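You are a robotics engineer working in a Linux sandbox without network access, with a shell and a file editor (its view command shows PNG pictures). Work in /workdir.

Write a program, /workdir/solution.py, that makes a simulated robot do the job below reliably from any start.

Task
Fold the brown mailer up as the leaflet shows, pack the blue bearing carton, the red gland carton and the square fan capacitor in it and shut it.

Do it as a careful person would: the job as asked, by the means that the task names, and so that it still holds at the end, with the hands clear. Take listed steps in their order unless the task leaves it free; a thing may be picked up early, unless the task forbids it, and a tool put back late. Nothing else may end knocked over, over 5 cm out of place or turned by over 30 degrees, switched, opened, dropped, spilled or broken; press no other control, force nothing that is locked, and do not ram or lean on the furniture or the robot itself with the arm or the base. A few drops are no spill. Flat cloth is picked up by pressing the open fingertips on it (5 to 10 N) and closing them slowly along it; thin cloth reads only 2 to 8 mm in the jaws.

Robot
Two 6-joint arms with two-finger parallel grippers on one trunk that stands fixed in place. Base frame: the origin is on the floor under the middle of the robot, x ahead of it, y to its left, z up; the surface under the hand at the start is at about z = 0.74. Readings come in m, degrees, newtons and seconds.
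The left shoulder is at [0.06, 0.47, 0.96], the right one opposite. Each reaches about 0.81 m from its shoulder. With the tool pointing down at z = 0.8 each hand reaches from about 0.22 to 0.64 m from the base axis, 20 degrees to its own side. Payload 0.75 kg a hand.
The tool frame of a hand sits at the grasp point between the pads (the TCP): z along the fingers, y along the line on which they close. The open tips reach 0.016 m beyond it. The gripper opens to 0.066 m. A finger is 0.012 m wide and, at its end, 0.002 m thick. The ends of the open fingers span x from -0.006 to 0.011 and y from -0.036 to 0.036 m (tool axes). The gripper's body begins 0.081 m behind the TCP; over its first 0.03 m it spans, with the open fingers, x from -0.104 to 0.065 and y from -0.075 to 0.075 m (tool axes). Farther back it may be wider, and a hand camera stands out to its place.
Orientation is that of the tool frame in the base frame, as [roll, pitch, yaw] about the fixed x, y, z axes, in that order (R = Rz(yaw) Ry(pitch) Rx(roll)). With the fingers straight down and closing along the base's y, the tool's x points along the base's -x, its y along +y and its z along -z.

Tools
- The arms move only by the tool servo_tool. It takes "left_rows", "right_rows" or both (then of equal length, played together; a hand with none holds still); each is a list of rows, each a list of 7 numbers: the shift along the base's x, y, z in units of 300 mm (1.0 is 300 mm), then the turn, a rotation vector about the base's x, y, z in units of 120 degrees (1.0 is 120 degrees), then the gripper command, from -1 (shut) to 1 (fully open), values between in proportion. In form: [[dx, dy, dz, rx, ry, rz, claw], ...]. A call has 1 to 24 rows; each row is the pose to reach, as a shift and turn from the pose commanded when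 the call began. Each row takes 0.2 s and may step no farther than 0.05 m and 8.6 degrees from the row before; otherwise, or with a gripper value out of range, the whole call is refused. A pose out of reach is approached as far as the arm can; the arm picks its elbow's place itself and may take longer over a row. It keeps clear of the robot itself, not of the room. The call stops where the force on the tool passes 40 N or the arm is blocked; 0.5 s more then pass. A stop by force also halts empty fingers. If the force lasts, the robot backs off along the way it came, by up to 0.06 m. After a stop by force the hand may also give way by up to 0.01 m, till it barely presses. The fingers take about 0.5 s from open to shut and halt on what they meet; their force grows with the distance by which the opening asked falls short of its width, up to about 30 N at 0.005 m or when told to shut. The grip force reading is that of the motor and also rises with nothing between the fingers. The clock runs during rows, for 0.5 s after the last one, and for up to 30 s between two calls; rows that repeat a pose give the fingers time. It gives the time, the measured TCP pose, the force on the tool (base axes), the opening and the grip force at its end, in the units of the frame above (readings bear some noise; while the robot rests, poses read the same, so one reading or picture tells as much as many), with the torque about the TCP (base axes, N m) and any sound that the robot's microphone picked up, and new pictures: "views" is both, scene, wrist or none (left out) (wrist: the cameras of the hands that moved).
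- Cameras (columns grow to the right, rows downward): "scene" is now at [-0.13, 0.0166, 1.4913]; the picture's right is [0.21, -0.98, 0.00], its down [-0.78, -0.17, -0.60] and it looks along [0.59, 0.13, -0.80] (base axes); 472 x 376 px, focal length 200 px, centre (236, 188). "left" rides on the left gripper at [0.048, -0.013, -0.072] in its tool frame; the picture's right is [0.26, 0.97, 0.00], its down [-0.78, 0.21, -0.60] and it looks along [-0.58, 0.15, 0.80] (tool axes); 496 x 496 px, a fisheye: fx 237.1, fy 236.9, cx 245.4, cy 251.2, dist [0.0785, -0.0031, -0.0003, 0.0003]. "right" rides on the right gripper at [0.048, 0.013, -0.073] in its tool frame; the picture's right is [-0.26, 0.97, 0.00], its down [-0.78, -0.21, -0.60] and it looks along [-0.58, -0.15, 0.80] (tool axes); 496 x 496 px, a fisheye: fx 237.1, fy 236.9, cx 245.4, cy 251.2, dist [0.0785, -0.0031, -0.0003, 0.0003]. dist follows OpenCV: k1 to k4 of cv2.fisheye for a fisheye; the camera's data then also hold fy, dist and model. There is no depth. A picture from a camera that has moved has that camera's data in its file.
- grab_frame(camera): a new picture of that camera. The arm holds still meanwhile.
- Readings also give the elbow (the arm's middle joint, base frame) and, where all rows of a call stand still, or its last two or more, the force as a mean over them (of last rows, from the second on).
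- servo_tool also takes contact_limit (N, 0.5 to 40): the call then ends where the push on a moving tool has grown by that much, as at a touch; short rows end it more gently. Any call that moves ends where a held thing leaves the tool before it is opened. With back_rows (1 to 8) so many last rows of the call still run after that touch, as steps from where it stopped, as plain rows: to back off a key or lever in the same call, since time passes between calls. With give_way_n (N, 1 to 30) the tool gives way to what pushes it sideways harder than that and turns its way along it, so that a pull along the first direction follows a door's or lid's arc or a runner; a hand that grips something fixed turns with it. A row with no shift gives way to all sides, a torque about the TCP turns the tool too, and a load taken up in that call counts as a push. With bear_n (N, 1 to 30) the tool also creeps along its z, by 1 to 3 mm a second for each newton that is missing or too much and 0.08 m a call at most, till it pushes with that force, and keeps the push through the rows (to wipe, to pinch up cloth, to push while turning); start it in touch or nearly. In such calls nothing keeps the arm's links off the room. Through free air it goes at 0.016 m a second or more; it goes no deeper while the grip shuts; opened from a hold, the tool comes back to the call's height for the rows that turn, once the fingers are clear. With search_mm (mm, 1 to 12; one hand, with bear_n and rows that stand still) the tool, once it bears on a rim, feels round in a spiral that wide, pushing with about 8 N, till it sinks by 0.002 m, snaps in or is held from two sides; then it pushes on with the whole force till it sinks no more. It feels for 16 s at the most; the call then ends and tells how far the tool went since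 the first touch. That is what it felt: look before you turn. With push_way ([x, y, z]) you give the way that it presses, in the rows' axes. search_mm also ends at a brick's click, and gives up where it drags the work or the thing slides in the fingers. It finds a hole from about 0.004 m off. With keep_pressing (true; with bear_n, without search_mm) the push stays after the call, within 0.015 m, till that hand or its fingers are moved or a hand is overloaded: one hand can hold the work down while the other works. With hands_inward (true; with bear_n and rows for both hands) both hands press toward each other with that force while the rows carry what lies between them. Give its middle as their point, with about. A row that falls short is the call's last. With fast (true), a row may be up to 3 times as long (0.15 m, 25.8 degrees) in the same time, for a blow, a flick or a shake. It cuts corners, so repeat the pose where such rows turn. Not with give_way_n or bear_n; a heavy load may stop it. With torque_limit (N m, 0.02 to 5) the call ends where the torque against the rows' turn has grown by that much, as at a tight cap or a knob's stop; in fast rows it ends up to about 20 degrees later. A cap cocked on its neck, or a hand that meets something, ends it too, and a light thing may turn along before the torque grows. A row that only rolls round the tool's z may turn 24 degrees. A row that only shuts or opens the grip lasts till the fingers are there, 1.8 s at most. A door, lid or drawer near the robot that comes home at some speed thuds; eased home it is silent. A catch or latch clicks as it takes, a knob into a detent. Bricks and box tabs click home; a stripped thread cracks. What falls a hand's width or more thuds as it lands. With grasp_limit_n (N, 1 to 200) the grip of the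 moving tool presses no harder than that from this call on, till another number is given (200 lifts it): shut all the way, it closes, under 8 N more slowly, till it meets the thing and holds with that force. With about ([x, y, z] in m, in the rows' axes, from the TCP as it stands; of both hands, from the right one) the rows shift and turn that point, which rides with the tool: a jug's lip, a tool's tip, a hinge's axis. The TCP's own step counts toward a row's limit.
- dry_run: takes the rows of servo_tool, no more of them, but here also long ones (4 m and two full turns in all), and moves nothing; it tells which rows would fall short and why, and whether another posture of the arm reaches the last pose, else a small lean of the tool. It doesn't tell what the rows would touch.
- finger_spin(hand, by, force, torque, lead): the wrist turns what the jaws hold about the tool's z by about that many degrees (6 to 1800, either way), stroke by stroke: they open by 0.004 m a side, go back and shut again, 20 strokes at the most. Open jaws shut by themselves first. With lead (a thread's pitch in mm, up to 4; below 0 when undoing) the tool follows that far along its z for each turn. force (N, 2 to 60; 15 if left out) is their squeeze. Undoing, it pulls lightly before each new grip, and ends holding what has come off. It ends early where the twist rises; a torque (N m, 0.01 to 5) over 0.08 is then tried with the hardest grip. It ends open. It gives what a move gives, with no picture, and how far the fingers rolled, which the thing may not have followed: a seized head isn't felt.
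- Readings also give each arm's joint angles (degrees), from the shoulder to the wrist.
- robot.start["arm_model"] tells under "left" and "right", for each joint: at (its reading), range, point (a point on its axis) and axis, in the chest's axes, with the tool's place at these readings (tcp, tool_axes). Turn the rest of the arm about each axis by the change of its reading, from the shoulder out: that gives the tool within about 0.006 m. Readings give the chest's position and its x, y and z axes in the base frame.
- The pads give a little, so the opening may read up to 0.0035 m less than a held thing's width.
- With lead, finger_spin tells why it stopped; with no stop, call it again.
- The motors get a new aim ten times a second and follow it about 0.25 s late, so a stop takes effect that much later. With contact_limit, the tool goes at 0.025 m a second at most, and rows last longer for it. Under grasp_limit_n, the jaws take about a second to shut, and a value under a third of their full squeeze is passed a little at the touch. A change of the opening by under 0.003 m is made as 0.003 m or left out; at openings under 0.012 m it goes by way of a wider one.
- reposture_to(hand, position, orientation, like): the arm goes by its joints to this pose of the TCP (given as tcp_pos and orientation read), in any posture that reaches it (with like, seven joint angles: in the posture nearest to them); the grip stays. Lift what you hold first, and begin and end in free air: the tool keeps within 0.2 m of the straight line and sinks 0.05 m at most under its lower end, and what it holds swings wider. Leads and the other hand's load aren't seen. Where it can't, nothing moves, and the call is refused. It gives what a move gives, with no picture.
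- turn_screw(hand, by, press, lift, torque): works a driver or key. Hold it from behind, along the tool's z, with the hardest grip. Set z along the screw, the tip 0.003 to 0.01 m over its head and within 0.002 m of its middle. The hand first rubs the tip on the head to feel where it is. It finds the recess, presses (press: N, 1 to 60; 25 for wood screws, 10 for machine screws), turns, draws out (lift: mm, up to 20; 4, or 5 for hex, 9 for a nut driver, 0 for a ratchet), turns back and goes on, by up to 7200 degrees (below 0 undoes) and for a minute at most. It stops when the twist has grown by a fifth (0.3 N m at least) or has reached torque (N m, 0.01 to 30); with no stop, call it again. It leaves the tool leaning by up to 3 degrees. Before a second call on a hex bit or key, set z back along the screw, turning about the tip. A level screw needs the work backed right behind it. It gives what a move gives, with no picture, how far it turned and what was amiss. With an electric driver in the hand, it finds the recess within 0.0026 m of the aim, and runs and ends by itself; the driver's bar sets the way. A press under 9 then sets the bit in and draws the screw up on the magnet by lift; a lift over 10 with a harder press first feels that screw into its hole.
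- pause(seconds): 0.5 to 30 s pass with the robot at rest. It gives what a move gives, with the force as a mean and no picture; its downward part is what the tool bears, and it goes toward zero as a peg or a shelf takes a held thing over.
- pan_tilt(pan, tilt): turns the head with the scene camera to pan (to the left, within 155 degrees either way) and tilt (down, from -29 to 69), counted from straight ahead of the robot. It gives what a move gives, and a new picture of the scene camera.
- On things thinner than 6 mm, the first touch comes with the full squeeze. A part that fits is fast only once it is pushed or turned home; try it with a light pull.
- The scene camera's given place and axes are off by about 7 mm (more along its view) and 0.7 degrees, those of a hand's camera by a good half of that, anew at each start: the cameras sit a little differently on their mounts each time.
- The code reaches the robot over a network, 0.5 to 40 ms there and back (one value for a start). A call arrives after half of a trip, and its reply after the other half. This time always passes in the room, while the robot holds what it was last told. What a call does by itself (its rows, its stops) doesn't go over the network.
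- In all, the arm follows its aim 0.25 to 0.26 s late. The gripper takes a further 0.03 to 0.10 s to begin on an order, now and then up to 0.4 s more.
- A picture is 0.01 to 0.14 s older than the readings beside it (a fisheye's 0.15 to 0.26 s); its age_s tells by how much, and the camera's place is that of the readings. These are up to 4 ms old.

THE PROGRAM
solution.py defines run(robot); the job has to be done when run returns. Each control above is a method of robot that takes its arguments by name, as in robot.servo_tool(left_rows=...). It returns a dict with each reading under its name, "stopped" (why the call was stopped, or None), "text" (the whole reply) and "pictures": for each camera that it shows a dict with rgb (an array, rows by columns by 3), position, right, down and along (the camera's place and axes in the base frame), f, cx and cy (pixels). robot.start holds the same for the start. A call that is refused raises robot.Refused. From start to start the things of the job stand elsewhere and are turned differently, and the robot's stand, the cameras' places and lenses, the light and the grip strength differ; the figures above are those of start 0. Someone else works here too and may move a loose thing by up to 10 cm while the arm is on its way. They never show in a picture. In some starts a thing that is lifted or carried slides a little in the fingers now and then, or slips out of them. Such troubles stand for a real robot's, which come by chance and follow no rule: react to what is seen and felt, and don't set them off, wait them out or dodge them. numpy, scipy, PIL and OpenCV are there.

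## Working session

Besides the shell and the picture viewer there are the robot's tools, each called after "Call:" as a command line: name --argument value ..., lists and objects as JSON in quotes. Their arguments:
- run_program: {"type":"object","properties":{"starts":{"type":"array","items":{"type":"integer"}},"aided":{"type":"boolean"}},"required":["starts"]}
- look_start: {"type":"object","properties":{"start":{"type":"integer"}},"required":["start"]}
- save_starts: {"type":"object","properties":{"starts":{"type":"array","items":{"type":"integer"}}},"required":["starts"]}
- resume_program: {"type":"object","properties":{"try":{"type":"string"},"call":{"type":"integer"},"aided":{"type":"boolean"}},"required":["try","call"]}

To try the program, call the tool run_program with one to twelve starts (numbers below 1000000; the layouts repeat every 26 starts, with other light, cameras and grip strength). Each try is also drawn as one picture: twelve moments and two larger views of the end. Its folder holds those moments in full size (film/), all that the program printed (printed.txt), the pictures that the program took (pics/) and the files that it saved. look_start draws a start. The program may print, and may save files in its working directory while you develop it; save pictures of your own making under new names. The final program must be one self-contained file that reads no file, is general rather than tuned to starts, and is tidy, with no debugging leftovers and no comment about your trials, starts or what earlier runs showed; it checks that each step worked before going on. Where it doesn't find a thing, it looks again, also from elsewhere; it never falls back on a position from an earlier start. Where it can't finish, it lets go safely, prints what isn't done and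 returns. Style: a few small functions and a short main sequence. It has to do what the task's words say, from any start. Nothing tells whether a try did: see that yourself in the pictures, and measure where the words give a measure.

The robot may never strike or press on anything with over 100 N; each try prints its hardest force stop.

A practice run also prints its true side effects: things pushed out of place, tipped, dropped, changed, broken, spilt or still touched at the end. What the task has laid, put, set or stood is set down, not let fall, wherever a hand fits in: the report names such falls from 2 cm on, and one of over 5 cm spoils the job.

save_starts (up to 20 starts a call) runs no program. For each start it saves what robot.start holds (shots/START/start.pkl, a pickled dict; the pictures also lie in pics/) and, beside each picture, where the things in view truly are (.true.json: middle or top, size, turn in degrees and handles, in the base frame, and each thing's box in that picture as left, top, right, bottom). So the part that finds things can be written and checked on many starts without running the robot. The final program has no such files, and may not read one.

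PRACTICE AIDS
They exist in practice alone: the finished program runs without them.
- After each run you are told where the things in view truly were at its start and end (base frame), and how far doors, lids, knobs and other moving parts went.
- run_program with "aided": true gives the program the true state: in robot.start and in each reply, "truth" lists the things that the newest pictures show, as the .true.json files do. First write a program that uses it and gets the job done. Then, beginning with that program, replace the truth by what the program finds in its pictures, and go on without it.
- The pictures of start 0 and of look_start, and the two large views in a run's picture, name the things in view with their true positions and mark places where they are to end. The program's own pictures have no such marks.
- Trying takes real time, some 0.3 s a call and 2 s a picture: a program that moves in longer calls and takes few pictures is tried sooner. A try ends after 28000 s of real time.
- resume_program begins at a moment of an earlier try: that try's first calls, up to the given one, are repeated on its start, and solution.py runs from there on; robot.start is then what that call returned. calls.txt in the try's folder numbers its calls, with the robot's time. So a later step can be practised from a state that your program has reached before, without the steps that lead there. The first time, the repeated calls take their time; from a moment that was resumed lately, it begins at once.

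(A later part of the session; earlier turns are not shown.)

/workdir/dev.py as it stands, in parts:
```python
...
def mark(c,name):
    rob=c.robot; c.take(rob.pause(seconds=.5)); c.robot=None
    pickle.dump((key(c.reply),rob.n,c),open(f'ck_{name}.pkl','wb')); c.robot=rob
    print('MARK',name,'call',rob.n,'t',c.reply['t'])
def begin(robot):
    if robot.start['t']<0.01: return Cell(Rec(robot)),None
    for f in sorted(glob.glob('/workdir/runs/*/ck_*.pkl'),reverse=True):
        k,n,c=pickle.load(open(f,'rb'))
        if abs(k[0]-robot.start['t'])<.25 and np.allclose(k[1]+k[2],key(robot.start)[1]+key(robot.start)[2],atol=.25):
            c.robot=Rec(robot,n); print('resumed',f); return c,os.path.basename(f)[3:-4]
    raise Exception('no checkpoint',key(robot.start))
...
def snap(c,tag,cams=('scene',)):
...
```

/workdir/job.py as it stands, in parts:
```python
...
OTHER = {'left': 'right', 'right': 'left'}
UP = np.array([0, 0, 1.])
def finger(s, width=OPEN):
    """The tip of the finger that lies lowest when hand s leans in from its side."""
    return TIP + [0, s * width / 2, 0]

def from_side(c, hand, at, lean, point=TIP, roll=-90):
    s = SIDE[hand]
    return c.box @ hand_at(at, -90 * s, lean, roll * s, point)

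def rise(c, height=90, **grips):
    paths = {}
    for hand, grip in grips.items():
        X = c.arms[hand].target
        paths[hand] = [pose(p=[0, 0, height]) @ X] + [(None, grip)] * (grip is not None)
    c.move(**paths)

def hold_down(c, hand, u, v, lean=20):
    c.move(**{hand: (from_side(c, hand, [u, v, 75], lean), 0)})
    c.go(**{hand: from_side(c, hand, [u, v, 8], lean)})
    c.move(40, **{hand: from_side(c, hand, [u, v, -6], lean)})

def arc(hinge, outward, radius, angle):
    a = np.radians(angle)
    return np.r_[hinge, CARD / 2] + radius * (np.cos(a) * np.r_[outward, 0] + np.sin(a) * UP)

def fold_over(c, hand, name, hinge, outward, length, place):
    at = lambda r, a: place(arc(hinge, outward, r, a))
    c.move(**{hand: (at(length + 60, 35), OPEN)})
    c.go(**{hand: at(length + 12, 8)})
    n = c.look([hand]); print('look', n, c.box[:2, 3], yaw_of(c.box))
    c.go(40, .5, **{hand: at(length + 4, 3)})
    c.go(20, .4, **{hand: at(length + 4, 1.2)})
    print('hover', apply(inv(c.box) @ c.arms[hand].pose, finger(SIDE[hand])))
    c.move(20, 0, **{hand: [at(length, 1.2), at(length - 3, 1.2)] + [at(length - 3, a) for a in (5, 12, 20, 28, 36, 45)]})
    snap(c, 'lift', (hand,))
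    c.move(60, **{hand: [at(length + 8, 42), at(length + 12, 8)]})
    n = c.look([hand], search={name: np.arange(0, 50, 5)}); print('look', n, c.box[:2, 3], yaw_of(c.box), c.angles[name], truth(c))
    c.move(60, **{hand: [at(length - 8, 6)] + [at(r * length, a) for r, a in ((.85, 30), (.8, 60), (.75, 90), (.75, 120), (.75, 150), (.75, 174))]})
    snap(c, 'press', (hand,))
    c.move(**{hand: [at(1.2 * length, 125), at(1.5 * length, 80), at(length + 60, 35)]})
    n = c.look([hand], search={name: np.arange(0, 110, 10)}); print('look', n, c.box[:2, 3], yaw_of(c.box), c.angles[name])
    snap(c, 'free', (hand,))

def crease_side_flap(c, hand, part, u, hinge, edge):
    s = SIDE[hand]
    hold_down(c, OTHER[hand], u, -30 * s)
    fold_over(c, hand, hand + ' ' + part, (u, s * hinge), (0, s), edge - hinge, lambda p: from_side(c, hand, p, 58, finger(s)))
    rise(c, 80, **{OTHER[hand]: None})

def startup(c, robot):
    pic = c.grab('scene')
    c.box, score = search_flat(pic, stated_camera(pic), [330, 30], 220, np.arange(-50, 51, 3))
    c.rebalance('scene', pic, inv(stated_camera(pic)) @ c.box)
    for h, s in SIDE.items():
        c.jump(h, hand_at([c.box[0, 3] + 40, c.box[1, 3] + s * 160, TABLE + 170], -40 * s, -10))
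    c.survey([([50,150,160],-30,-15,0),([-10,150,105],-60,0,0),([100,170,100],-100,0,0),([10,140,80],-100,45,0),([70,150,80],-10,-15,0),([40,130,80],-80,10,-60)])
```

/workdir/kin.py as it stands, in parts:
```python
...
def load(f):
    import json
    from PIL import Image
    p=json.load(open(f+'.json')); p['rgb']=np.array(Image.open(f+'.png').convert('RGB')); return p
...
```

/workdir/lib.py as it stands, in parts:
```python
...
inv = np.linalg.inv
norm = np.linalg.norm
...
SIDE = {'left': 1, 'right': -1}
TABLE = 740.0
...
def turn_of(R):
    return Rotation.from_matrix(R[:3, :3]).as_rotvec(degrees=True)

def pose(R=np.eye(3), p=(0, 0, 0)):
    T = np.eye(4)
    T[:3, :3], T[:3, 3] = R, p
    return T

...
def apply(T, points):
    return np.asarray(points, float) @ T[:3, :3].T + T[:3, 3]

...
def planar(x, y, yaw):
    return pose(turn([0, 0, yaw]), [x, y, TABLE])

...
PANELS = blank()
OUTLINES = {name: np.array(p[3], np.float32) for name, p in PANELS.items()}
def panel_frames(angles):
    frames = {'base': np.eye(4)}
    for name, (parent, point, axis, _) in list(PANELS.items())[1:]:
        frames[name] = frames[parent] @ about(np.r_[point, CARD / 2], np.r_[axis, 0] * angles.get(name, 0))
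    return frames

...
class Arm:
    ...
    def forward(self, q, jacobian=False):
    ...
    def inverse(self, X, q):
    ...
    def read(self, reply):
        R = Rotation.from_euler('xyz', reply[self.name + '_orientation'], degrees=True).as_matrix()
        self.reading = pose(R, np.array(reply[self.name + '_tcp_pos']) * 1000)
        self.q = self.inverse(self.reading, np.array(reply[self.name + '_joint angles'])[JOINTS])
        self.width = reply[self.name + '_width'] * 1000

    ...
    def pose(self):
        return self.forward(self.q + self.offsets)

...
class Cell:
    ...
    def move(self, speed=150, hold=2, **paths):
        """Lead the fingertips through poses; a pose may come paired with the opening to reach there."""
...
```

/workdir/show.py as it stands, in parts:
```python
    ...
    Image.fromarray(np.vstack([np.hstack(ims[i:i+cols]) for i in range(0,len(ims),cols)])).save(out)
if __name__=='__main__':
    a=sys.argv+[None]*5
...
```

```bash
cd /workdir
cat > fake.py <<'EOF'
"""offline kinematic check of solution.run from a checkpoint"""
import sys,pickle,glob,numpy as np,lib,dev
from lib import *
def boxpts(x,y,z,n=4): return np.stack(np.meshgrid(np.linspace(*x,n),np.linspace(*y,2*n),np.linspace(*z,n)),-1).reshape(-1,3)
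def parts(w,side):
    F=[]
    for s in (1,-1):
        sec=np.array([[16,-2,8,0,2],[-20,-15,16,3.6,19],[-40,-22,24,5.6,25],[-55,-27,30,6,27],[-72,-27,30,6,28]],float)
        for z in np.arange(16,-73,-4):
            x0,x1,y0,y1=[np.interp(-z,-sec[:,0],sec[:,k]) for k in (1,2,3,4)]
            F+=[[x,s*(y+w/2),z] for x in np.linspace(x0,x1,4) for y in (y0,y1)]
    return {'finger':np.array(F),'rail':boxpts((-38,30),(-76,76),(-103,-72),6),'fish':boxpts((30,66),(-13*side-18,-13*side+18),(-92,-70)),
            'd405':np.vstack([boxpts((-113,-60),(-22,22),(-135,-94)),boxpts((-60,-38),(-22,22),(-115,-95))]),'wrist':boxpts((-37,37),(-30,30),(-230,-103),5)}
def panel_gap(P,name):
    q=OUTLINES[name]; near=np.flatnonzero(abs(P[:,2]-1.5)<25)
    if not len(near): return 99
    d=np.array([-cv2.pointPolygonTest(q,(float(P[i,0]),float(P[i,1])),True) for i in near])
    return np.hypot(np.maximum(d,0),np.maximum(abs(P[near,2]-1.5)-1.5,0)).min()
def gaps(box,angles,X,w,side,skip=0):
    out={}; F=panel_frames(angles)
    for k,P in parts(w,side).items():
        P=P[P[:,2]<16-skip]
        for n in PANELS:
            g=panel_gap(apply(inv(box@F[n])@X,P),n)
            if g<8: out[k+'/'+n]=round(g)
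    return out
class FakeRobot:
    n=0; truth=None
    def pause(s,**k): return None
def install(c,verbose=False):
    from scipy.spatial import cKDTree
    st={'t':0}
    def commands(self,arm,steps,hold):
        out=[]
        for X,grip in steps:
            q=arm.inverse(X,arm.aim+arm.offsets)-arm.offsets
            out.append((X,grip,q,abs(q-arm.aim).max())); arm.aim,arm.grip=q,grip
        return out
    def play(self,cmds):
        import traceback
        fr=[f for f in traceback.extract_stack() if f.filename.endswith(('job.py','solution.py'))][-1]
        warn={}
        def note(k,v,lo=True):
            warn[k]=round(float((min if lo else max)(warn.get(k,v),v)))
        for i in range(len(next(iter(cmds.values())))):
            st['t']+=.2; pts={}
            for h,a in self.arms.items():
                if h in cmds:
                    X,g,q,dq=cmds[h][i]; a.q=q; a.width=g; e=norm((a.pose-X)[:3,3])+norm(turn_of(a.pose@inv(X)))
                    if e>1: note(h[0]+' IK',e,0)
                    if abs(q[4])<12: note(h[0]+' q6',abs(q[4]))
                    if dq>14: note(h[0]+' dq',dq,0)
                    m=np.minimum(q-a.limits[:,0],a.limits[:,1]-q)
                    if m.min()<4: note(h[0]+f' lim{m.argmin()}',m.min())
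                pts[h]={k:apply(a.pose,P) for k,P in parts(a.width,a.side).items()}
                if h in cmds:
                    for k,P in pts[h].items():
                        if k!='finger' and P[:,2].min()<TABLE+9: note(h[0]+' table '+k,P[:,2].min()-TABLE)
                        d=np.hypot(np.maximum(P[:,0]-170,0),np.maximum(P[:,2]-830,0)).min()
                        if d<15: note(h[0]+' plate '+k,d)
                    if verbose:
                        for k,g in gaps(self.box,self.angles,a.pose,a.width,a.side,25).items(): note(h[0]+' '+k,g)
            d=cKDTree(np.vstack(list(pts['left'].values()))).query(np.vstack(list(pts['right'].values())))[0].min()
            if d<25: note('hands',d)
        if warn: print(f'  {fr.name}:{fr.lineno}',warn)
        return True
    def jump(self,name,X):
        a=self.arms[name]; a.aim=a.q=a.inverse(X,a.q+a.offsets)-a.offsets
    def look(self,cams,free=(),search={}):
        for k,v in search.items(): self.angles[k]=v[-2] if v[-1]>60 else v[len(v)//2]
        return 200
    Cell.commands,Cell.play,Cell.jump,Cell.look=commands,play,jump,look
    Cell.go=lambda self,speed=150,within=1.5,**p:self.move(speed,**p)
    Cell.take=lambda self,r:None
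    dev.snap=lambda *a,**k:{}
    dev.mark=lambda c,n:print('MARK',n,round(st['t']))
    dev.say=lambda *a:None
    c.robot=FakeRobot()
    for a in c.arms.values(): a.q=a.aim
if __name__=='__main__':
    f=sorted(glob.glob(f'runs/*/ck_{sys.argv[1]}.pkl'))[-1]; c=pickle.load(open(f,'rb'))[2]
    install(c,'-v' in sys.argv)
    if '-b' in sys.argv: c.box=planar(*eval(sys.argv[sys.argv.index('-b')+1]))
    dev.begin=lambda r:(c,sys.argv[1])
    import solution; solution.run(c.robot)
EOF
cat >> dev.py <<'EOF'
def say(*a): print(*[round(float(x),1) if isinstance(x,(float,np.floating)) else x for x in a])
EOF
python3 - <<'EOF'
s=open('job.py').read()
s=s.replace("print(","say(")
s=s.replace('''def startup(''','''def wall_arc(sign, v, radius, angle):
    return arc((sign * 56.5, v), (sign, 0), radius, angle)

def overbend_front(c, hand='left'):
    s = SIDE[hand]
    place = lambda p: from_side(c, hand, p, 58, finger(s))
    hold_down(c, OTHER[hand], 30, -45 * s)
    pry_up(c, hand, hand + ' front ear', (-92, s * 95), (0, s), 52.3, place)
    c.move(60, **{hand: [place(p) for p in ([-92, s * 138, 7], [-95, s * 104, 10], wall_arc(-1, s * 104, 42, 25), wall_arc(-1, s * 104, 42, 45))]})
    snap(c, 'ear', (hand, 'scene'))
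    c.move(60, **{hand: place([-90, s * 80, 13])})
    snap(c, 'under', (hand, 'scene'))
    c.move(60, **{hand: [place(wall_arc(-1, s * 80, 45, a) + [-5 * np.sin(np.radians(a)), 0, 0]) for a in (45, 70, 90)]})
    snap(c, 'up', (hand, 'scene'))
    c.move(60, **{hand: [place(wall_arc(-1, s * 78, 45, a) + [-5 * np.sin(np.radians(a)), 0, 0]) for a in (110, 130, 150, 175)]})
    snap(c, 'press', (hand, 'scene'))
    c.move(**{hand: [place(wall_arc(-1, s * 90, 70, 135)), place([-60, s * 150, 90])]})
    c.angles['front'] = 90
    snap(c, 'free', (hand, 'scene'))

def startup(''')
s=s.replace('''def fold_over(c, hand, name, hinge, outward, length, place):''','''def pry_up(c, hand, name, hinge, outward, length, place):''')
s=s.replace('''    c.move(60, **{hand: [at(length - 8, 6)]''','''
def fold_over(c, hand, name, hinge, outward, length, place):
    at = lambda r, a: place(arc(hinge, outward, r, a))
    pry_up(c, hand, name, hinge, outward, length, place)
    c.move(60, **{hand: [at(length - 8, 6)]''')
s=s.replace("hold_down(c, OTHER[hand], u, -30 * s)","hold_down(c, OTHER[hand], u, -35 * s)")
open('job.py','w').write(s)
EOF
cat > solution.py <<'EOF'
import sys; sys.path.insert(0,'/workdir')
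from job import *
def run(robot):
    c,at=begin(robot)
    if at is None:
        startup(c,robot); mark(c,'cal')
    crease_side_flap(c,'right','back ear',83,95,147.3)
    crease_side_flap(c,'left','back ear',83,95,147.3)
    mark(c,'ears')
    overbend_front(c)
    mark(c,'front')
EOF
python3 fake.py cal -v
```

```text
  fold_over:45 {'r finger/right back ear': 1, 'r finger/back': 5, 'r rail/right back ear': 5}
  fold_over:47 {'hands': 18}
  hold_down:21 {'hands': 1}
  hold_down:22 {'hands': 2}
  hold_down:23 {'hands': 24, 'r finger/right back ear': 7}
  pry_up:31 {'l dq': 16}
  fold_over:45 {'l finger/left back ear': 1, 'l finger/back': 5, 'l rail/left back ear': 5}
  fold_over:47 {'hands': 18}
MARK ears 27
  hold_down:22 {'r finger/right back ear': 8}
  hold_down:23 {'r finger/right back ear': 1}
  pry_up:32 {'l plate fish': 6}
  pry_up:34 {'l plate fish': 6}
  pry_up:35 {'l plate fish': 6}
  pry_up:37 {'l plate fish': 6}
  pry_up:39 {'l plate fish': 6}
  overbend_front:65 {'l plate fish': 6, 'l finger/left front ear': 0}
  overbend_front:67 {'l finger/left front ear': 0}
  overbend_front:69 {'l finger/left front ear': 7}
  overbend_front:71 {'l finger/left outer': 4}
MARK front 41
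```

```bash
cd /workdir && python3 - <<'EOF'
s=open('job.py').read()
s=s.replace("    rise(c, 80, **{OTHER[hand]: None})\n","    stand_by(c, hand)\n    rise(c, 80, **{OTHER[hand]: None})\n")
s=s.replace("def hold_down(","def stand_by(c, hand):\n    c.move(**{hand: from_side(c, hand, [20, SIDE[hand] * 150, 130], 35)})\n\ndef hold_down(")
s=s.replace("hold_down(c, OTHER[hand], 30, -45 * s)","hold_down(c, OTHER[hand], 25, -35 * s)")
s=s.replace("c.move(**{hand: [at(1.2 * length, 125), at(1.5 * length, 80), at(length + 60, 35)]})","c.move(**{hand: [at(1.2 * length, 140), at(1.5 * length, 90), at(length + 60, 35)]})")
open('job.py','w').write(s)
EOF
python3 fake.py cal
```

```text
  fold_over:50 {'hands': 6}
  hold_down:24 {'hands': 1}
  hold_down:25 {'hands': 2}
  hold_down:26 {'hands': 24}
  pry_up:34 {'l dq': 16}
  fold_over:50 {'hands': 6}
  stand_by:21 {'l dq': 17}
MARK ears 29
  pry_up:34 {'l dq': 22}
  pry_up:35 {'l plate fish': 6}
  pry_up:37 {'l plate fish': 6}
  pry_up:38 {'l plate fish': 6}
  pry_up:40 {'l plate fish': 6}
  pry_up:42 {'l plate fish': 6}
  overbend_front:69 {'l plate fish': 6}
MARK front 42
```

Call:
resume_program --try "012_start12" --call 22 --aided true

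```text
start 12: the program ran to its end; ended at 138 s after 95 calls; force stops 0; side effects: spares box is still touched; picture: runs/013_start12/film.png
truly, at the start (base frame, m): brown mailer middle [0.346, -0.017, 0.741], turned -84.0 degrees; blue bearing carton middle [0.673, 0.179, 0.748], turned -92.0 degrees; brown mailer inside top [0.35, -0.017, 0.743], turned -84.0 degrees; red gland carton middle [0.477, 0.211, 0.749], turned 100.0 degrees; square fan capacitor middle [0.595, -0.32, 0.748], turned 16.0 degrees; brown mailer right outer wall middle [0.358, -0.146, 0.741], turned to -0.0 degrees (shut 90.0, open 0.0); brown mailer right front ear middle [0.271, -0.145, 0.741], turned to -0.0 degrees (shut 90.0, open 0.0); brown mailer right wall top middle [0.362, -0.181, 0.741], turned to 0.0 degrees (shut 90.0, open 0.0); brown mailer right inner wall middle [0.365, -0.215, 0.741], turned to 0.0 degrees (shut 90.0, open 0.0); brown mailer right back ear middle [0.443, -0.128, 0.741], turned to 0.0 degrees (shut 90.0, open 0.0); brown mailer front wall middle [0.258, -0.026, 0.741], turned to -0.0 degrees (shut 90.0, open 0.0); brown mailer back wall middle [0.433, -0.009, 0.741], turned to -0.0 degrees (shut 90.0, open 0.0); brown mailer left outer wall middle [0.333, 0.112, 0.741], turned to -0.0 degrees (shut 90.0, open 0.0); brown mailer left wall top middle [0.33, 0.147, 0.741], turned to 0.0 degrees (shut 90.0, open 0.0); brown mailer left inner wall middle [0.326, 0.181, 0.741], turned to 0.0 degrees (shut 90.0, open 0.0); brown mailer right lid wing middle [0.53, -0.11, 0.741], turned to 0.0 degrees (shut 90.0, open 0.0)
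truly, at the end (base frame, m): brown mailer middle [0.356, -0.013, 0.741], turned -84.0 degrees; blue bearing carton middle [0.673, 0.179, 0.748], turned -92.0 degrees; brown mailer inside top [0.36, -0.013, 0.743], turned -84.0 degrees; red gland carton middle [0.477, 0.211, 0.749], turned 100.0 degrees; brown mailer back wall middle [0.444, -0.004, 0.741], turned to 0.0 degrees (shut 90.0, open 0.0); brown mailer right outer wall middle [0.371, -0.142, 0.742], turned to 0.0 degrees (shut 90.0, open 0.0); brown mailer right back ear middle [0.456, -0.123, 0.742], turned to 1.2 degrees (shut 90.0, open 0.0); brown mailer front wall middle [0.269, -0.023, 0.742], turned to 0.0 degrees (shut 90.0, open 0.0); brown mailer right wall top middle [0.374, -0.177, 0.742], turned to -0.0 degrees (shut 90.0, open 0.0); brown mailer left front ear middle [0.257, 0.097, 0.742], turned to 0.0 degrees (shut 90.0, open 0.0); brown mailer left outer wall middle [0.342, 0.116, 0.741], turned to 0.0 degrees (shut 90.0, open 0.0); brown mailer left wall top middle [0.338, 0.151, 0.742], turned to 0.0 degrees (shut 90.0, open 0.0); brown mailer right front ear middle [0.283, -0.142, 0.742], turned to 0.0 degrees (shut 90.0, open 0.0); brown mailer lid middle [0.53, 0.006, 0.742], turned to -0.0 degrees (shut 90.0, open 0.0); brown mailer left inner wall middle [0.334, 0.185, 0.742], turned to -0.0 degrees (shut 90.0, open 0.0); brown mailer right lid wing middle [0.542, -0.104, 0.742], turned to 0.0 degrees (shut 90.0, open 0.0)
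truly, parts that move: brown mailer right outer wall turns from 90 (shut) to 0 (open) degrees: -0 at the start, -0 to -0 on the way, 0 at the end; brown mailer right front ear turns from 90 (shut) to 0 (open) degrees: -0 at the start, -0 to -0 on the way, 0 at the end; brown mailer right wall top turns from 90 (shut) to 0 (open) degrees: 0 at the start, 0 to 0 on the way, -0 at the end; brown mailer right inner wall turns from 90 (shut) to 0 (open) degrees: 0 at the start, 0 to 0 on the way, -0 at the end; brown mailer right back ear turns from 90 (shut) to 0 (open) degrees: 0 at the start, 0 to 1.4 on the way, 1.2 at the end; brown mailer front wall turns from 90 (shut) to 0 (open) degrees: -0 at the start, -0 to -0 on the way, 0 at the end; brown mailer back wall turns from 90 (shut) to 0 (open) degrees: -0 at the start, -0 to -0 on the way, 0 at the end; brown mailer left outer wall turns from 90 (shut) to 0 (open) degrees: -0 at the start, -0 to -0 on the way, 0 at the end
resumed /workdir/runs/012_start12/ck_cal.pkl
look 262 [356.4 -22.5] 5.1
hover [  83.  -151.3    2.9]
lift L [84.3 34.   3.1] 0.0 R [  81.4 -114.    62.8] 66.1 box=([0.35, -0.022, 0.742], 6.0, 0) RbackE=1.4
look 275 [357.1 -20.7] 5.2 8.9 {'box': ([0.35, -0.022, 0.742], 6.0, 0), 'back': 0.0, 'RbackE': 1.4, 'LbackE': 0.0, 'Rtop': 0.0, 'lid': 0.0, 'Router': 0.0, 'Rinner': -0.0, 'Rwing': 0.0, 'Lwing': 0.0, 'Louter': 0.0, 'Ltop': -0.0}
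press L [83.7 32.   3. ] 0.0 R [ 81.7 -39.2  33. ] 66.1 box=([0.35, -0.022, 0.742], 6.0, 0) RbackE=1.3
look 315 [357.2 -21.8] 5.2 2.3
free L [83.9 32.9  3. ] 0.0 R [  81.  -169.4   92.1] 66.1 box=([0.35, -0.022, 0.742], 6.0, 0) RbackE=1.3
look 246 [358.4 -20. ] 5.6
hover [ 83.5 151.3   2.3]
lift L [ 82.9 112.6  64. ] 66.1 R [ 86.5 -33.1   3. ] 0.0 box=([0.353, -0.017, 0.742], 6.0, 0) RbackE=1.3
look 248 [359.8 -19.7] 5.6 1.2 {'box': ([0.353, -0.017, 0.742], 6.0, 0), 'back': 0.0, 'LbackE': 0.4, 'RbackE': 1.3, 'lid': 0.0, 'Ltop': -0.0, 'Louter': 0.0, 'Linner': -0.0, 'Lwing': 0.0, 'Rwing': 0.0, 'Router': 0.0, 'Rtop': -0.0}
press L [82.2 39.  33.4] 66.1 R [ 85.2 -33.1   3. ] 0.0 box=([0.353, -0.017, 0.742], 6.0, 0) RbackE=1.3
look 328 [359.9 -19.6] 5.6 0.0
free L [ 83.  171.7  95.1] 66.1 R [ 85.1 -33.2   3. ] 0.0 box=([0.353, -0.017, 0.742], 6.0, 0) RbackE=1.3
MARK ears call 79 t 98.5
look 349 [361.7 -14.6] 5.3
hover [-91.  150.1   4.3]
lift L [-92.4 113.   66.3] 66.1 R [ 28.9 -34.2   2.6] 0.0 box=([0.356, -0.014, 0.741], 6.0, 0) RbackE=1.2
look 349 [363.2 -14. ] 6.0 2.8 {'box': ([0.356, -0.014, 0.741], 6.0, 0), 'LfrontE': -0.0, 'back': 0.0, 'Router': 0.0, 'RbackE': 1.2, 'Ltop': 0.0, 'Louter': 0.0, 'Linner': -0.0, 'front': 0.0, 'Rtop': -0.0, 'RfrontE': 0.0, 'lid': -0.0}
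ear L [-86.9  87.4  60. ] 66.1 R [ 27.  -34.9   2.5] 0.0 box=([0.356, -0.013, 0.741], 6.0, 0) RbackE=1.2
under L [-90.   63.   41.3] 66.1 R [ 27.  -34.8   2.5] 0.0 box=([0.356, -0.013, 0.741], 6.0, 0) RbackE=1.2
up L [-61.9  62.9  73.7] 66.1 R [ 27.1 -34.8   2.5] 0.0 box=([0.356, -0.013, 0.741], 6.0, 0) RbackE=1.2
press L [-13.7  61.6  33.2] 66.1 R [ 27.1 -34.7   2.5] 0.0 box=([0.356, -0.013, 0.741], 6.0, 0) RbackE=1.2
free L [-59.9 133.6 122.7] 66.1 R [ 27.2 -34.6   2.5] 0.0 box=([0.356, -0.013, 0.741], 6.0, 0) RbackE=1.2
MARK front call 117 t 138.4
```

```bash
cd /workdir && cat >> dev.py <<'EOF'
LOG=[]
_take=Cell.take
def take(self,reply):
    _take(self,reply)
    if hasattr(self,'pending'): LOG.append({h:(a.inverse(self.pending.get(h,a.command),a.q),a.q,reply[h+'_contact_force'],reply[h+'_moment'],a.aim,reply.get(h+'_mean force')) for h,a in self.arms.items()})
Cell.take=take
_play=Cell.play
def play(self,commands):
    self.pending={h:t[-1][0] for h,t in commands.items()}
    n=len(LOG); r=_play(self,commands); del LOG[n:-1]; del self.pending
    return r
Cell.play=play
EOF
cat > solution.py <<'EOF'
import sys; sys.path.insert(0,'/workdir')
from job import *
def run(robot):
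    c,at=begin(robot)
    rng=np.random.default_rng(0)
    stand_by(c,'left'); stand_by(c,'right')
    P=lambda h,p,l=58:from_side(c,h,p,l,finger(SIDE[h]))
    # free small moves
    for base,l in (([83,160,40],58),([0,240,40],58),([-90,160,40],58),([20,70,70],10)):
        c.move(left=P('left',base,l),right=P('right',np.array(base)*[1,-1,1],l))
        for k in range(14):
            d=rng.normal(size=3)*rng.choice([2,8]); d[2]=abs(d[2])
            c.move(30,hold=3,left=P('left',base+d,l+rng.normal()*2),right=P('right',(base+d)*[1,-1,1],l+rng.normal()*2))
    stand_by(c,'left'); stand_by(c,'right')
    n=len(LOG)
    # presses on the table
    for base,l in (([130,210,0],58),([130,210,0],10)):
        c.move(left=P('left',base+UP*60,l),right=P('right',(base+UP*60)*[1,-1,1],l))
        for z in (8,3,0,-3,-6,-9,-12,-6,0,3,8,60):
            c.move(30,hold=3,left=P('left',base+UP*z,l),right=P('right',(base+UP*z)*[1,-1,1],l))
            say(z,apply(inv(c.box)@c.arms['left'].pose,finger(1)),np.array(c.reply['left_contact_force']))
    pickle.dump((LOG,n),open('log.pkl','wb'))
EOF
python3 fake.py cal 2>&1 | tail -5
```

```text
  run:20 {'l table rail': 7, 'r table rail': 7}
  run:20 {'l table rail': 4, 'r table rail': 4}
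  run:20 {'l table rail': 1, 'r table rail': 1}
  run:20 {'l table rail': -2, 'r table rail': -2}
  run:20 {'l table rail': 4, 'r table rail': 4}
```

```bash
cd /workdir && sed -i 's/(\[130,210,0\],58),(\[130,210,0\],10)/([-40,270,0],50),([0,260,0],10)/' solution.py && python3 fake.py cal 2>&1 | tail -5
```

```text
  run:13 {'hands': 0}
  run:13 {'hands': 0}
  stand_by:21 {'hands': 3}
  run:18 {'l dq': 14}
  run:18 {'l dq': 17}
```

Call:
resume_program --try "012_start12" --call 22

```text
start 12: the program ran to its end; ended at 174 s after 90 calls; force stops 9, the hardest at 40 N; side effects: none; picture: runs/014_start12/film.png
truly, at the start (base frame, m): brown mailer middle [0.346, -0.017, 0.741], turned -84.0 degrees; blue bearing carton middle [0.673, 0.179, 0.748], turned -92.0 degrees; brown mailer inside top [0.35, -0.017, 0.743], turned -84.0 degrees; red gland carton middle [0.477, 0.211, 0.749], turned 100.0 degrees; square fan capacitor middle [0.595, -0.32, 0.748], turned 16.0 degrees; brown mailer right outer wall middle [0.358, -0.146, 0.741], turned to -0.0 degrees (shut 90.0, open 0.0); brown mailer right front ear middle [0.271, -0.145, 0.741], turned to -0.0 degrees (shut 90.0, open 0.0); brown mailer right wall top middle [0.362, -0.181, 0.741], turned to 0.0 degrees (shut 90.0, open 0.0); brown mailer right inner wall middle [0.365, -0.215, 0.741], turned to 0.0 degrees (shut 90.0, open 0.0); brown mailer right back ear middle [0.443, -0.128, 0.741], turned to 0.0 degrees (shut 90.0, open 0.0); brown mailer front wall middle [0.258, -0.026, 0.741], turned to -0.0 degrees (shut 90.0, open 0.0); brown mailer back wall middle [0.433, -0.009, 0.741], turned to -0.0 degrees (shut 90.0, open 0.0); brown mailer left outer wall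 middle [0.333, 0.112, 0.741], turned to -0.0 degrees (shut 90.0, open 0.0); brown mailer left wall top middle [0.33, 0.147, 0.741], turned to 0.0 degrees (shut 90.0, open 0.0); brown mailer left inner wall middle [0.326, 0.181, 0.741], turned to 0.0 degrees (shut 90.0, open 0.0); brown mailer right lid wing middle [0.53, -0.11, 0.741], turned to 0.0 degrees (shut 90.0, open 0.0)
truly, at the end (base frame, m): brown mailer middle [0.346, -0.017, 0.741], turned -84.0 degrees; blue bearing carton middle [0.673, 0.179, 0.748], turned -92.0 degrees; brown mailer inside top [0.35, -0.017, 0.743], turned -84.0 degrees; red gland carton middle [0.477, 0.211, 0.749], turned 100.0 degrees; square fan capacitor middle [0.595, -0.32, 0.748], turned 16.0 degrees; brown mailer left inner wall middle [0.326, 0.181, 0.741], turned to 0.0 degrees (shut 90.0, open 0.0); brown mailer right inner wall middle [0.365, -0.215, 0.741], turned to 0.0 degrees (shut 90.0, open 0.0); brown mailer right wall top middle [0.362, -0.181, 0.741], turned to 0.0 degrees (shut 90.0, open 0.0); brown mailer left wall top middle [0.33, 0.147, 0.741], turned to 0.0 degrees (shut 90.0, open 0.0); brown mailer right outer wall middle [0.358, -0.146, 0.741], turned to -0.0 degrees (shut 90.0, open 0.0); brown mailer left outer wall middle [0.333, 0.112, 0.741], turned to -0.0 degrees (shut 90.0, open 0.0); brown mailer right back ear middle [0.443, -0.128, 0.741], turned to 0.0 degrees (shut 90.0, open 0.0); brown mailer left back ear middle [0.42, 0.111, 0.741], turned to 0.0 degrees (shut 90.0, open 0.0); brown mailer left front ear middle [0.248, 0.094, 0.741], turned to -0.0 degrees (shut 90.0, open 0.0); brown mailer right front ear middle [0.271, -0.145, 0.741], turned to -0.0 degrees (shut 90.0, open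 0.0); brown mailer right lid wing middle [0.53, -0.11, 0.741], turned to 0.0 degrees (shut 90.0, open 0.0)
truly, parts that move: brown mailer right outer wall turns from 90 (shut) to 0 (open) degrees: -0 at the start, -0 to -0 on the way, -0 at the end; brown mailer right front ear turns from 90 (shut) to 0 (open) degrees: -0 at the start, -0 to -0 on the way, -0 at the end; brown mailer right wall top turns from 90 (shut) to 0 (open) degrees: 0 at the start, 0 to 0 on the way, 0 at the end; brown mailer right inner wall turns from 90 (shut) to 0 (open) degrees: 0 at the start, 0 to 0 on the way, 0 at the end; brown mailer right back ear turns from 90 (shut) to 0 (open) degrees: 0 at the start, 0 to 0 on the way, 0 at the end; brown mailer front wall turns from 90 (shut) to 0 (open) degrees: -0 at the start, -0 to -0 on the way, -0 at the end; brown mailer back wall turns from 90 (shut) to 0 (open) degrees: -0 at the start, -0 to -0 on the way, -0 at the end; brown mailer left outer wall turns from 90 (shut) to 0 (open) degrees: -0 at the start, -0 to -0 on the way, -0 at the end
ther arm); the commanded pose is now th']
   !! 104.7 ['stopped in row 3 (right hand): the force on the tool passed its limit at 40 N (the readings are from after the stop) (hand on the other arm); the commanded pose is now th']
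   !! 108.0 ['stopped in row 3 (right hand): the force on the tool passed its limit at 40 N (the readings are from after the stop) (hand on the other arm); the commanded pose is now th']
   !! 111.4 ['stopped in row 3 (left hand): the force on the tool passed its limit at 40 N (the readings are from after the stop) (hand on the other arm); the commanded pose is now the']
   !! 113.0 ['stopped in row 5 (left hand): the force on the tool passed its limit at 40 N (the readings are from after the stop) (hand on the other arm); the commanded pose is now the']
   !! 114.6 ['stopped in row 6 (left hand): the force on the tool passed its limit at 40 N (the readings are from after the stop) (hand on the other arm); the commanded pose is now the']
   !! 118.1 ['stopped in row 3 (left hand): the force on the tool passed its limit at 40 N (the readings are from after the stop) (hand on the other arm); the commanded pose is now the']
   !! 119.7 ['stopped in row 6 (left hand): the force on the tool passed its limit at 40 N (the readings are from after the stop) (hand on the other arm); the commanded pose is now the']
   !! 123.2 ['stopped in row 3 (left hand): the force on the tool passed its limit at 40 N (the readings are from after the stop) (hand on the other arm); the commanded pose is now the']
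8 [-33.4 266.8  20.5] [-6.8  3.7  7.9]
3 [-34.  266.9  14.6] [-6.7  3.   7.1]
0 [-33.4 266.3  12.3] [-6.1  2.5  8.2]
-3 [-33.2 266.1   8.8] [-6.4  2.7  8.5]
-6 [-32.8 266.3   5.7] [-6.5  2.5  7.2]
-9 [-33.  266.    1.8] [-7.1  3.1  8.1]
-12 [-32.8 266.1   1.3] [-5.8  8.6 16.7]
-6 [-32.8 267.1   6.6] [  7.6  -1.9 -12.8]
0 [-32.7 267.1  12.5] [  7.8  -2.1 -11.8]
3 [-32.8 267.1  15.8] [  7.8  -1.5 -12.1]
8 [-33.2 268.   21.8] [  8.1  -1.7 -11.7]
60 [-35.1 267.5  73.5] [ 3.  -2.8 -7.1]
8 [  2.9 256.7  19.2] [ 2.5 -1.   4.9]
3 [  2.2 256.8  14.4] [ 0.6 -0.9  5. ]
0 [  2.1 256.7  10.9] [ 2.  -0.7  6.3]
-3 [  1.9 257.3   7.7] [-0.9  0.1  5.9]
-6 [  1.6 257.5   4.7] [-1.2  1.7  4.8]
-9 [  1.8 256.8   2.2] [-0.7  1.3  5.6]
-12 [  1.7 257.3   0.6] [-6.3  7.5 10.6]
-6 [  2.2 257.3   5.8] [ 7.5 -5.4 -7.3]
0 [  2.8 256.1  12.5] [ 8.4 -7.1 -8. ]
3 [  2.4 256.3  14.9] [ 8.6 -6.6 -8.1]
8 [  1.1 258.7  18.8] [ 3.1 -2.5 -8.2]
60 [  3.3 255.7  72.5] [-1.5  1.3 -8.2]
```

```bash
cd /workdir && grep -m2 stopped runs/014_start12/printed.txt | cut -c1-300; sed -n '66,70p' runs/014_start12/calls.txt | cut -c1-250; cat > t4.py <<'EOF'
from job import *
np.set_printoptions(precision=2)
c=pickle.load(open('runs/012_start12/ck_cal.pkl','rb'))[2]
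LOG,n=pickle.load(open('runs/014_start12/log.pkl','rb'))
for h in HANDS:
    a=c.arms[h]; E=[];Tq=[];D=[];Q=[]
    for L in LOG[2:47]:
        qc,q,F,M,aim,mf=L[h]
        T,J=a.forward(q,True)
        tau=J[:3].T@np.array(M)+np.degrees(J[3:]).T@np.array(F)/1000
        E.append(qc-q);Tq.append(-tau);D.append(aim-q);Q.append(q)
    E,Tq,D=map(np.array,(E,Tq,D))
    for j in range(6):
        A=np.c_[E[:,j],np.ones(len(E))]; k=np.linalg.lstsq(A,Tq[:,j],rcond=None)[0]
        print(h,j,'k Nm/deg',k.round(3),'res',(A@k-Tq[:,j]).std().round(3),'tau range',np.percentile(Tq[:,j],[5,95]),'E',np.percentile(E[:,j],[5,95]),'aim-q',D[:,j].mean().round(2),D[:,j].std().round(2))
    if h=='left':
        for i in range(len(E)): print(E[i],Tq[i],D[i])
EOF
python3 t4.py
```

```text
   !! 101.1 ['stopped in row 10 (left hand): the force on the tool passed its limit at 40 N (the readings are from after the stop) (hand on the other arm); the commanded pose is now th']
   !! 104.7 ['stopped in row 3 (right hand): the force on the tool passed its limit at 40 N (the readings are from after the stop) (hand on the other arm); the commanded pose is now th']
66 94.1 s servo_tool
67 95.7 s servo_tool
68 97.0 s servo_tool
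69 98.6 s servo_tool
70 101.1 s servo_tool
left 0 k Nm/deg [1.5  0.03] res 1.136 tau range [-1.75  1.98] E [-0.27  0.42] aim-q 0.12 0.13
left 1 k Nm/deg [2.28 1.63] res 0.784 tau range [-3.96  2.35] E [-2.28  0.12] aim-q 0.18 0.25
left 2 k Nm/deg [4.42 0.72] res 1.073 tau range [-3.12  2.56] E [-0.85  0.37] aim-q 0.17 0.18
left 3 k Nm/deg [0.06 0.08] res 0.754 tau range [-0.86  0.99] E [-0.41  0.66] aim-q 0.15 0.34
left 4 k Nm/deg [-1.31  0.52] res 1.273 tau range [-1.55  2.04] E [-0.46  0.57] aim-q 0.15 0.19
left 5 k Nm/deg [0.01 0.01] res 0.054 tau range [-0.09  0.1 ] E [-0.47  0.55] aim-q -0.1 0.34
[-0.08 -0.03 -0.59  0.32  0.35 -0.16] [-1.38  1.53 -1.24  0.59 -1.06  0.05] [0.2  0.11 0.24 0.1  0.12 0.05]
[ 0.24 -2.27 -0.85  0.11 -0.29  0.17] [ 0.36 -3.96 -2.91  0.91  0.75 -0.04] [ 0.11  0.08 -0.01  0.39 -0.02 -0.11]
[ 0.2  -2.14 -0.89  0.1   0.01  0.13] [ 0.1  -3.95 -2.77  0.82  0.63 -0.09] [ 0.08  0.2  -0.05  0.38  0.28 -0.16]
[ 0.07  0.09 -0.72  0.87  0.2  -0.45] [-1.39  1.51 -2.15  0.91 -1.73  0.11] [-0.05  0.23  0.11  0.65  0.46 -0.74]
[-0.25 -2.28  0.48  0.6   0.59 -1.04] [ 0.9  -2.78  1.48 -0.7   2.04 -0.09] [ 0.02  0.06  0.41  0.45  0.35 -0.82]
[ 0.29 -2.24  0.25  0.42 -0.11  0.02] [ 2.05 -2.47  1.99 -0.82  1.89 -0.06] [ 0.17  0.11  0.19  0.7   0.15 -0.27]
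[ 0.01 -0.12 -0.67  0.45  0.36 -0.37] [-2.24  1.19 -2.24  0.95 -1.44  0.06] [ 0.29  0.02  0.17  0.23  0.13 -0.15]
[-0.07 -0.09 -0.75  0.33  0.48 -0.22] [-1.35  1.68 -1.5   0.6  -1.22  0.  ] [ 0.21  0.05  0.08  0.13  0.25 -0.  ]
[-0.09 -0.33 -0.26  1.    0.38 -0.9 ] [-1.83  1.49 -2.01  0.93 -1.42  0.04] [ 0.18 -0.19  0.58  0.78  0.14 -0.69]
[-0.2  -2.28  0.17 -0.01  0.5   0.08] [ 1.73 -3.01  1.53 -0.73  2.44  0.01] [ 0.07  0.07  0.1  -0.23  0.27 -0.21]
[ 0.05 -0.09 -0.71  0.1   0.1  -0.11] [-1.01  1.01 -2.61  1.   -1.58  0.04] [-0.08  0.05  0.12  0.38  0.36 -0.39]
[-0.08 -2.46  0.28  0.07 -0.23  0.04] [ 1.42 -2.79  1.84 -0.79  1.85 -0.07] [ 0.2  -0.12  0.22  0.35  0.04 -0.24]
[-0.12  0.13  0.13  0.49  0.59 -0.43] [ 0.37  2.6   2.4  -0.79 -0.13  0.03] [ 0.16  0.27  0.07  0.27  0.36 -0.21]
[-0.18 -0.26 -0.67  0.3   0.16 -0.21] [-2.03  0.7  -2.57  0.91 -1.82 -0.03] [ 0.09 -0.12  0.17  0.58 -0.08 -0.49]
[ 0.01 -2.26 -0.05 -0.06  0.23  0.05] [ 2.18 -2.69  2.01 -0.71  2.03 -0.03] [-0.12  0.08 -0.11  0.22  0.49 -0.23]
[-0.17 -1.58 -0.16  0.29  0.43 -0.39] [ 1.27 -2.09  2.19 -0.89  2.11  0.07] [ 0.11  0.76 -0.23  0.07  0.19 -0.17]
[ 0.19 -1.38 -0.94  0.13  0.2  -0.06] [ 0.3  -3.57 -2.76  0.82  1.39 -0.04] [ 0.07  0.97 -0.1   0.41  0.46 -0.35]
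[ 0.02 -0.13  0.09 -0.19  0.22  0.14] [ 0.86  2.06  2.21 -0.77 -0.36  0.02] [-0.1   0.02  0.02 -0.41 -0.02  0.35]
[-0.11 -1.37 -0.6  -0.07  0.11 -0.24] [ 0.15 -2.13 -1.32  0.51  0.83  0.04] [ 0.17 -0.2   0.24  0.21  0.37 -0.52]
[-0.14 -1.98 -0.55 -0.04  0.04 -0.05] [-0.9  -3.43 -2.79  0.98  0.97 -0.02] [ 0.14  0.36  0.29  0.24  0.3  -0.34]
[ 0.44 -2.48  0.25 -0.11 -0.55  0.75] [ 1.67 -2.38  1.54 -0.6   1.84  0.11] [ 0.31 -0.14  0.19 -0.33 -0.28  0.47]
[ 0.23 -0.2  -0.62 -0.08 -0.01  0.23] [-0.94  0.52 -2.3   0.83 -1.09  0.  ] [ 0.11 -0.06  0.22  0.2   0.25 -0.06]
[-0.13 -0.09  0.09 -0.12  0.35  0.24] [ 0.22  2.11  2.6  -0.87 -0.51  0.03] [ 0.15  0.05  0.03 -0.33  0.12  0.45]
[-0.16 -1.94 -0.55 -0.07  0.35  0.07] [-0.66 -3.3  -2.8   0.97  1.45 -0.05] [ 0.11  0.4   0.29  0.21  0.11 -0.21]
[ 0.42 -2.28  0.35  0.4  -0.47  0.34] [ 1.65 -2.31  1.79 -0.7   1.81  0.12] [ 0.3   0.06  0.29  0.18 -0.2   0.06]
[ 0.22 -1.9  -0.52  0.21 -0.03 -0.19] [-0.21 -3.52 -2.6   0.79  1.13 -0.03] [ 0.1   0.44  0.32  0.5   0.23 -0.48]
[-0.32  0.26  0.15  0.19  0.64 -0.44] [ 0.44  1.78  2.01 -0.8  -0.34 -0.04] [-0.04  0.41  0.09 -0.03  0.4  -0.23]
[ 0.29 -1.91  0.36  0.35 -0.16 -0.23] [ 2.1  -2.31  1.84 -0.95  2.01  0.02] [ 0.17  0.43  0.3   0.13  0.11 -0.01]
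[ 0.15 -0.17 -0.5   0.14 -0.1   0.22] [-1.33  0.36 -2.61  1.03 -1.26 -0.03] [ 0.03 -0.03  0.34  0.42  0.16 -0.07]
[ 0.36 -0.02 -0.82 -0.27 -0.14  0.53] [-1.17  0.75 -2.66  0.99 -1.38 -0.03] [0.23 0.12 0.02 0.02 0.12 0.24]
[ 0.36 -0.69 -0.26 -0.22 -0.45  0.71] [ 0.86  0.75  2.02 -0.55 -0.34  0.04] [ 0.23  0.63 -0.32 -0.44 -0.19  0.93]
[ 0.4  -2.15 -0.85 -0.05 -0.46  0.56] [ 0.13 -4.57 -4.05  0.64  1.87 -0.01] [ 0.28  0.19 -0.01  0.24 -0.19  0.28]
[-0.27 -0.1  -0.09 -0.45  0.28  0.39] [-0.02  2.37  2.95 -0.5  -0.99  0.03] [ 0.01  0.04 -0.16 -0.67  0.05  0.6 ]
[ 0.03 -1.73  0.14  0.2   0.43 -0.01] [ 1.04 -2.86  0.86 -0.61  1.69  0.  ] [0.31 0.61 0.08 0.49 0.19 0.2 ]
[ 0.13  0.15  0.22  0.67  0.37 -0.41] [ 0.32  2.27  2.37 -0.58 -0.84 -0.04] [ 0.41  0.29  0.16  0.78  0.14 -0.2 ]
[ 0.48 -1.78  0.24  0.4  -0.35 -0.07] [ 1.51 -3.42  0.83 -0.65  1.67  0.05] [ 0.36  0.56  0.18  0.18 -0.09 -0.36]
[-0.17  0.06 -0.54  0.32  0.44 -0.3 ] [-1.25  1.44 -1.55  0.8  -0.64  0.04] [ 0.11  0.21  0.3   0.11  0.21 -0.08]
[ 0.24 -2.07 -0.57 -0.19 -0.19  0.41] [-0.04 -4.02 -3.34  0.54  1.55 -0.05] [0.11 0.27 0.27 0.09 0.07 0.12]
[-0.07 -2.01  0.33 -0.47  0.27  0.29] [ 1.41 -2.78  1.19 -0.61  1.2   0.03] [-0.2   0.33  0.26 -0.69  0.53  0.  ]
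[ 0.04 -1.99  0.37 -0.24  0.13 -0.06] [ 1.01 -2.88  1.01 -0.55  1.15 -0.02] [-0.08  0.35  0.31  0.04  0.39 -0.35]
[-0.32 -0.22 -0.58 -0.51  0.42  0.3 ] [-1.04  1.3  -1.32  0.45 -0.57 -0.09] [-0.05 -0.08  0.26 -0.23  0.18  0.02]
[-0.05 -0.23  0.5   0.26  0.35 -0.47] [-0.11  2.55  2.78 -0.47 -1.01  0.01] [ 0.22 -0.08  0.44  0.05  0.11 -0.26]
[ 0.14 -2.19 -0.47 -0.13 -0.24  0.27] [ 0.49 -3.89 -3.12  0.51  1.71  0.09] [ 0.01  0.15  0.37  0.16  0.03 -0.01]
[ 0.17 -0.19 -0.49  0.18  0.16 -0.24] [-0.26  1.72 -1.24  0.45 -0.47  0.08] [ 0.05 -0.05  0.35 -0.04 -0.07 -0.02]
[-0.04 -2.09 -0.5  -0.25 -0.35  0.34] [-0.9  -3.47 -3.11  0.77  1.12 -0.01] [ 0.23  0.25  0.34  0.03 -0.09  0.06]
right 0 k Nm/deg [ 1.91 -0.12] res 1.399 tau range [-2.13  1.9 ] E [-0.16  0.33] aim-q 0.02 0.12
right 1 k Nm/deg [1.64 1.21] res 0.65 tau range [-3.29  1.81] E [-2.42 -0.01] aim-q 0.16 0.26
right 2 k Nm/deg [4.93 0.69] res 0.82 tau range [-2.68  2.51] E [-0.76  0.36] aim-q 0.1 0.15
right 3 k Nm/deg [0.47 0.08] res 0.77 tau range [-0.86  1.02] E [-0.25  0.67] aim-q 0.3 0.24
right 4 k Nm/deg [-1.05  0.32] res 1.587 tau range [-1.93  2.58] E [-0.34  0.52] aim-q 0.22 0.17
right 5 k Nm/deg [0.01 0.01] res 0.035 tau range [-0.05  0.06] E [-0.56  0.46] aim-q -0.3 0.24
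```

```bash
cd /workdir && cat > t4.py <<'EOF'
from job import *
np.set_printoptions(precision=2)
c=pickle.load(open('runs/012_start12/ck_cal.pkl','rb'))[2]
LOG,n=pickle.load(open('runs/014_start12/log.pkl','rb'))
for h in HANDS:
  a=c.arms[h]
  for mode in ('pinv6','first3','full',.3,.1):
    A=[];b=[]
    for L in LOG[2:47]:
        qc,q,F,M,aim,mf=L[h]
        T,J=a.forward(q,True); Jv=np.degrees(J[3:])/1000
        if mode=='pinv6': G=np.linalg.pinv(Jv.T)
        elif mode=='first3': G=np.c_[inv(Jv[:,:3].T),np.zeros((3,3))]
        elif mode=='full': G=inv(np.vstack([Jv,J[:3]]).T)[:3]
        else: Jf=np.vstack([Jv,J[:3]*mode]); G=(inv(Jf@Jf.T+1e-3*np.eye(6))@Jf)[:3]
        A.append(np.c_[G*(qc-q),G]); b.append(-np.array(F))
    A=np.vstack(A);b=np.concatenate(b); k=np.linalg.lstsq(A,b,rcond=None)[0]
    print(h,mode,k[:6],k[6:],(A@k-b).std().round(2),b.std().round(2))
print(np.array([L['left'][3] for L in LOG[2:12]]))
EOF
python3 t4.py
```

```text
left pinv6 [   2.55    2.42    3.71    1.89    0.27 3206.71] [    -0.38      2.48      0.5      -3.45      2.78 -16216.16] 2.79 6.36
left first3 [2.19 1.99 3.21 0.   0.   0.  ] [0.03 1.26 0.38 0.   0.   0.  ] 2.69 6.36
left full [ 1.02  1.98  3.38 -0.1   0.55 -0.36] [-1.16  2.2   1.37  1.19 -0.49  1.24] 2.0 6.36
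left 0.3 [ 0.99  2.04  3.51 -0.08  0.74 -0.4 ] [-0.96  2.12  1.28  1.   -0.45  1.05] 2.0 6.36
left 0.1 [ 0.96  2.12  3.7   0.07  1.74 -0.58] [ 0.29  1.45  0.57 -0.27 -0.02 -0.17] 2.07 6.36
right pinv6 [  2.31   2.4    4.85   2.81  -0.74 -91.46] [   -0.68     3.11     0.6     -1.42     2.06 -3189.42] 2.73 6.19
right first3 [ 2.24  1.9   3.38 -0.    0.   -0.  ] [-0.06  1.45  0.31  0.    0.    0.  ] 2.48 6.19
right full [ 1.18  2.08  3.45 -0.36  0.78 -0.27] [-2.26  2.69  1.36  2.11 -1.    1.99] 1.57 6.19
right 0.3 [ 1.13  2.14  3.63 -0.38  1.   -0.26] [-2.21  2.56  1.23  2.07 -1.08  1.81] 1.57 6.19
right 0.1 [ 1.04  2.23  3.99 -0.42  1.99 -0.26] [-1.96  1.08 -0.06  2.15 -1.47  0.24] 1.62 6.19
[[ 0.32 -0.08  0.09]
 [-0.29  0.07 -0.08]
 [-0.28  0.14 -0.08]
 [-0.12  0.03 -0.27]
 [ 0.18 -0.04  0.28]
 [-0.24  0.09 -0.07]
 [ 0.28 -0.09  0.08]
 [ 0.27 -0.06  0.14]
 [ 0.29 -0.06  0.07]
 [ 0.22 -0.08  0.19]]
```

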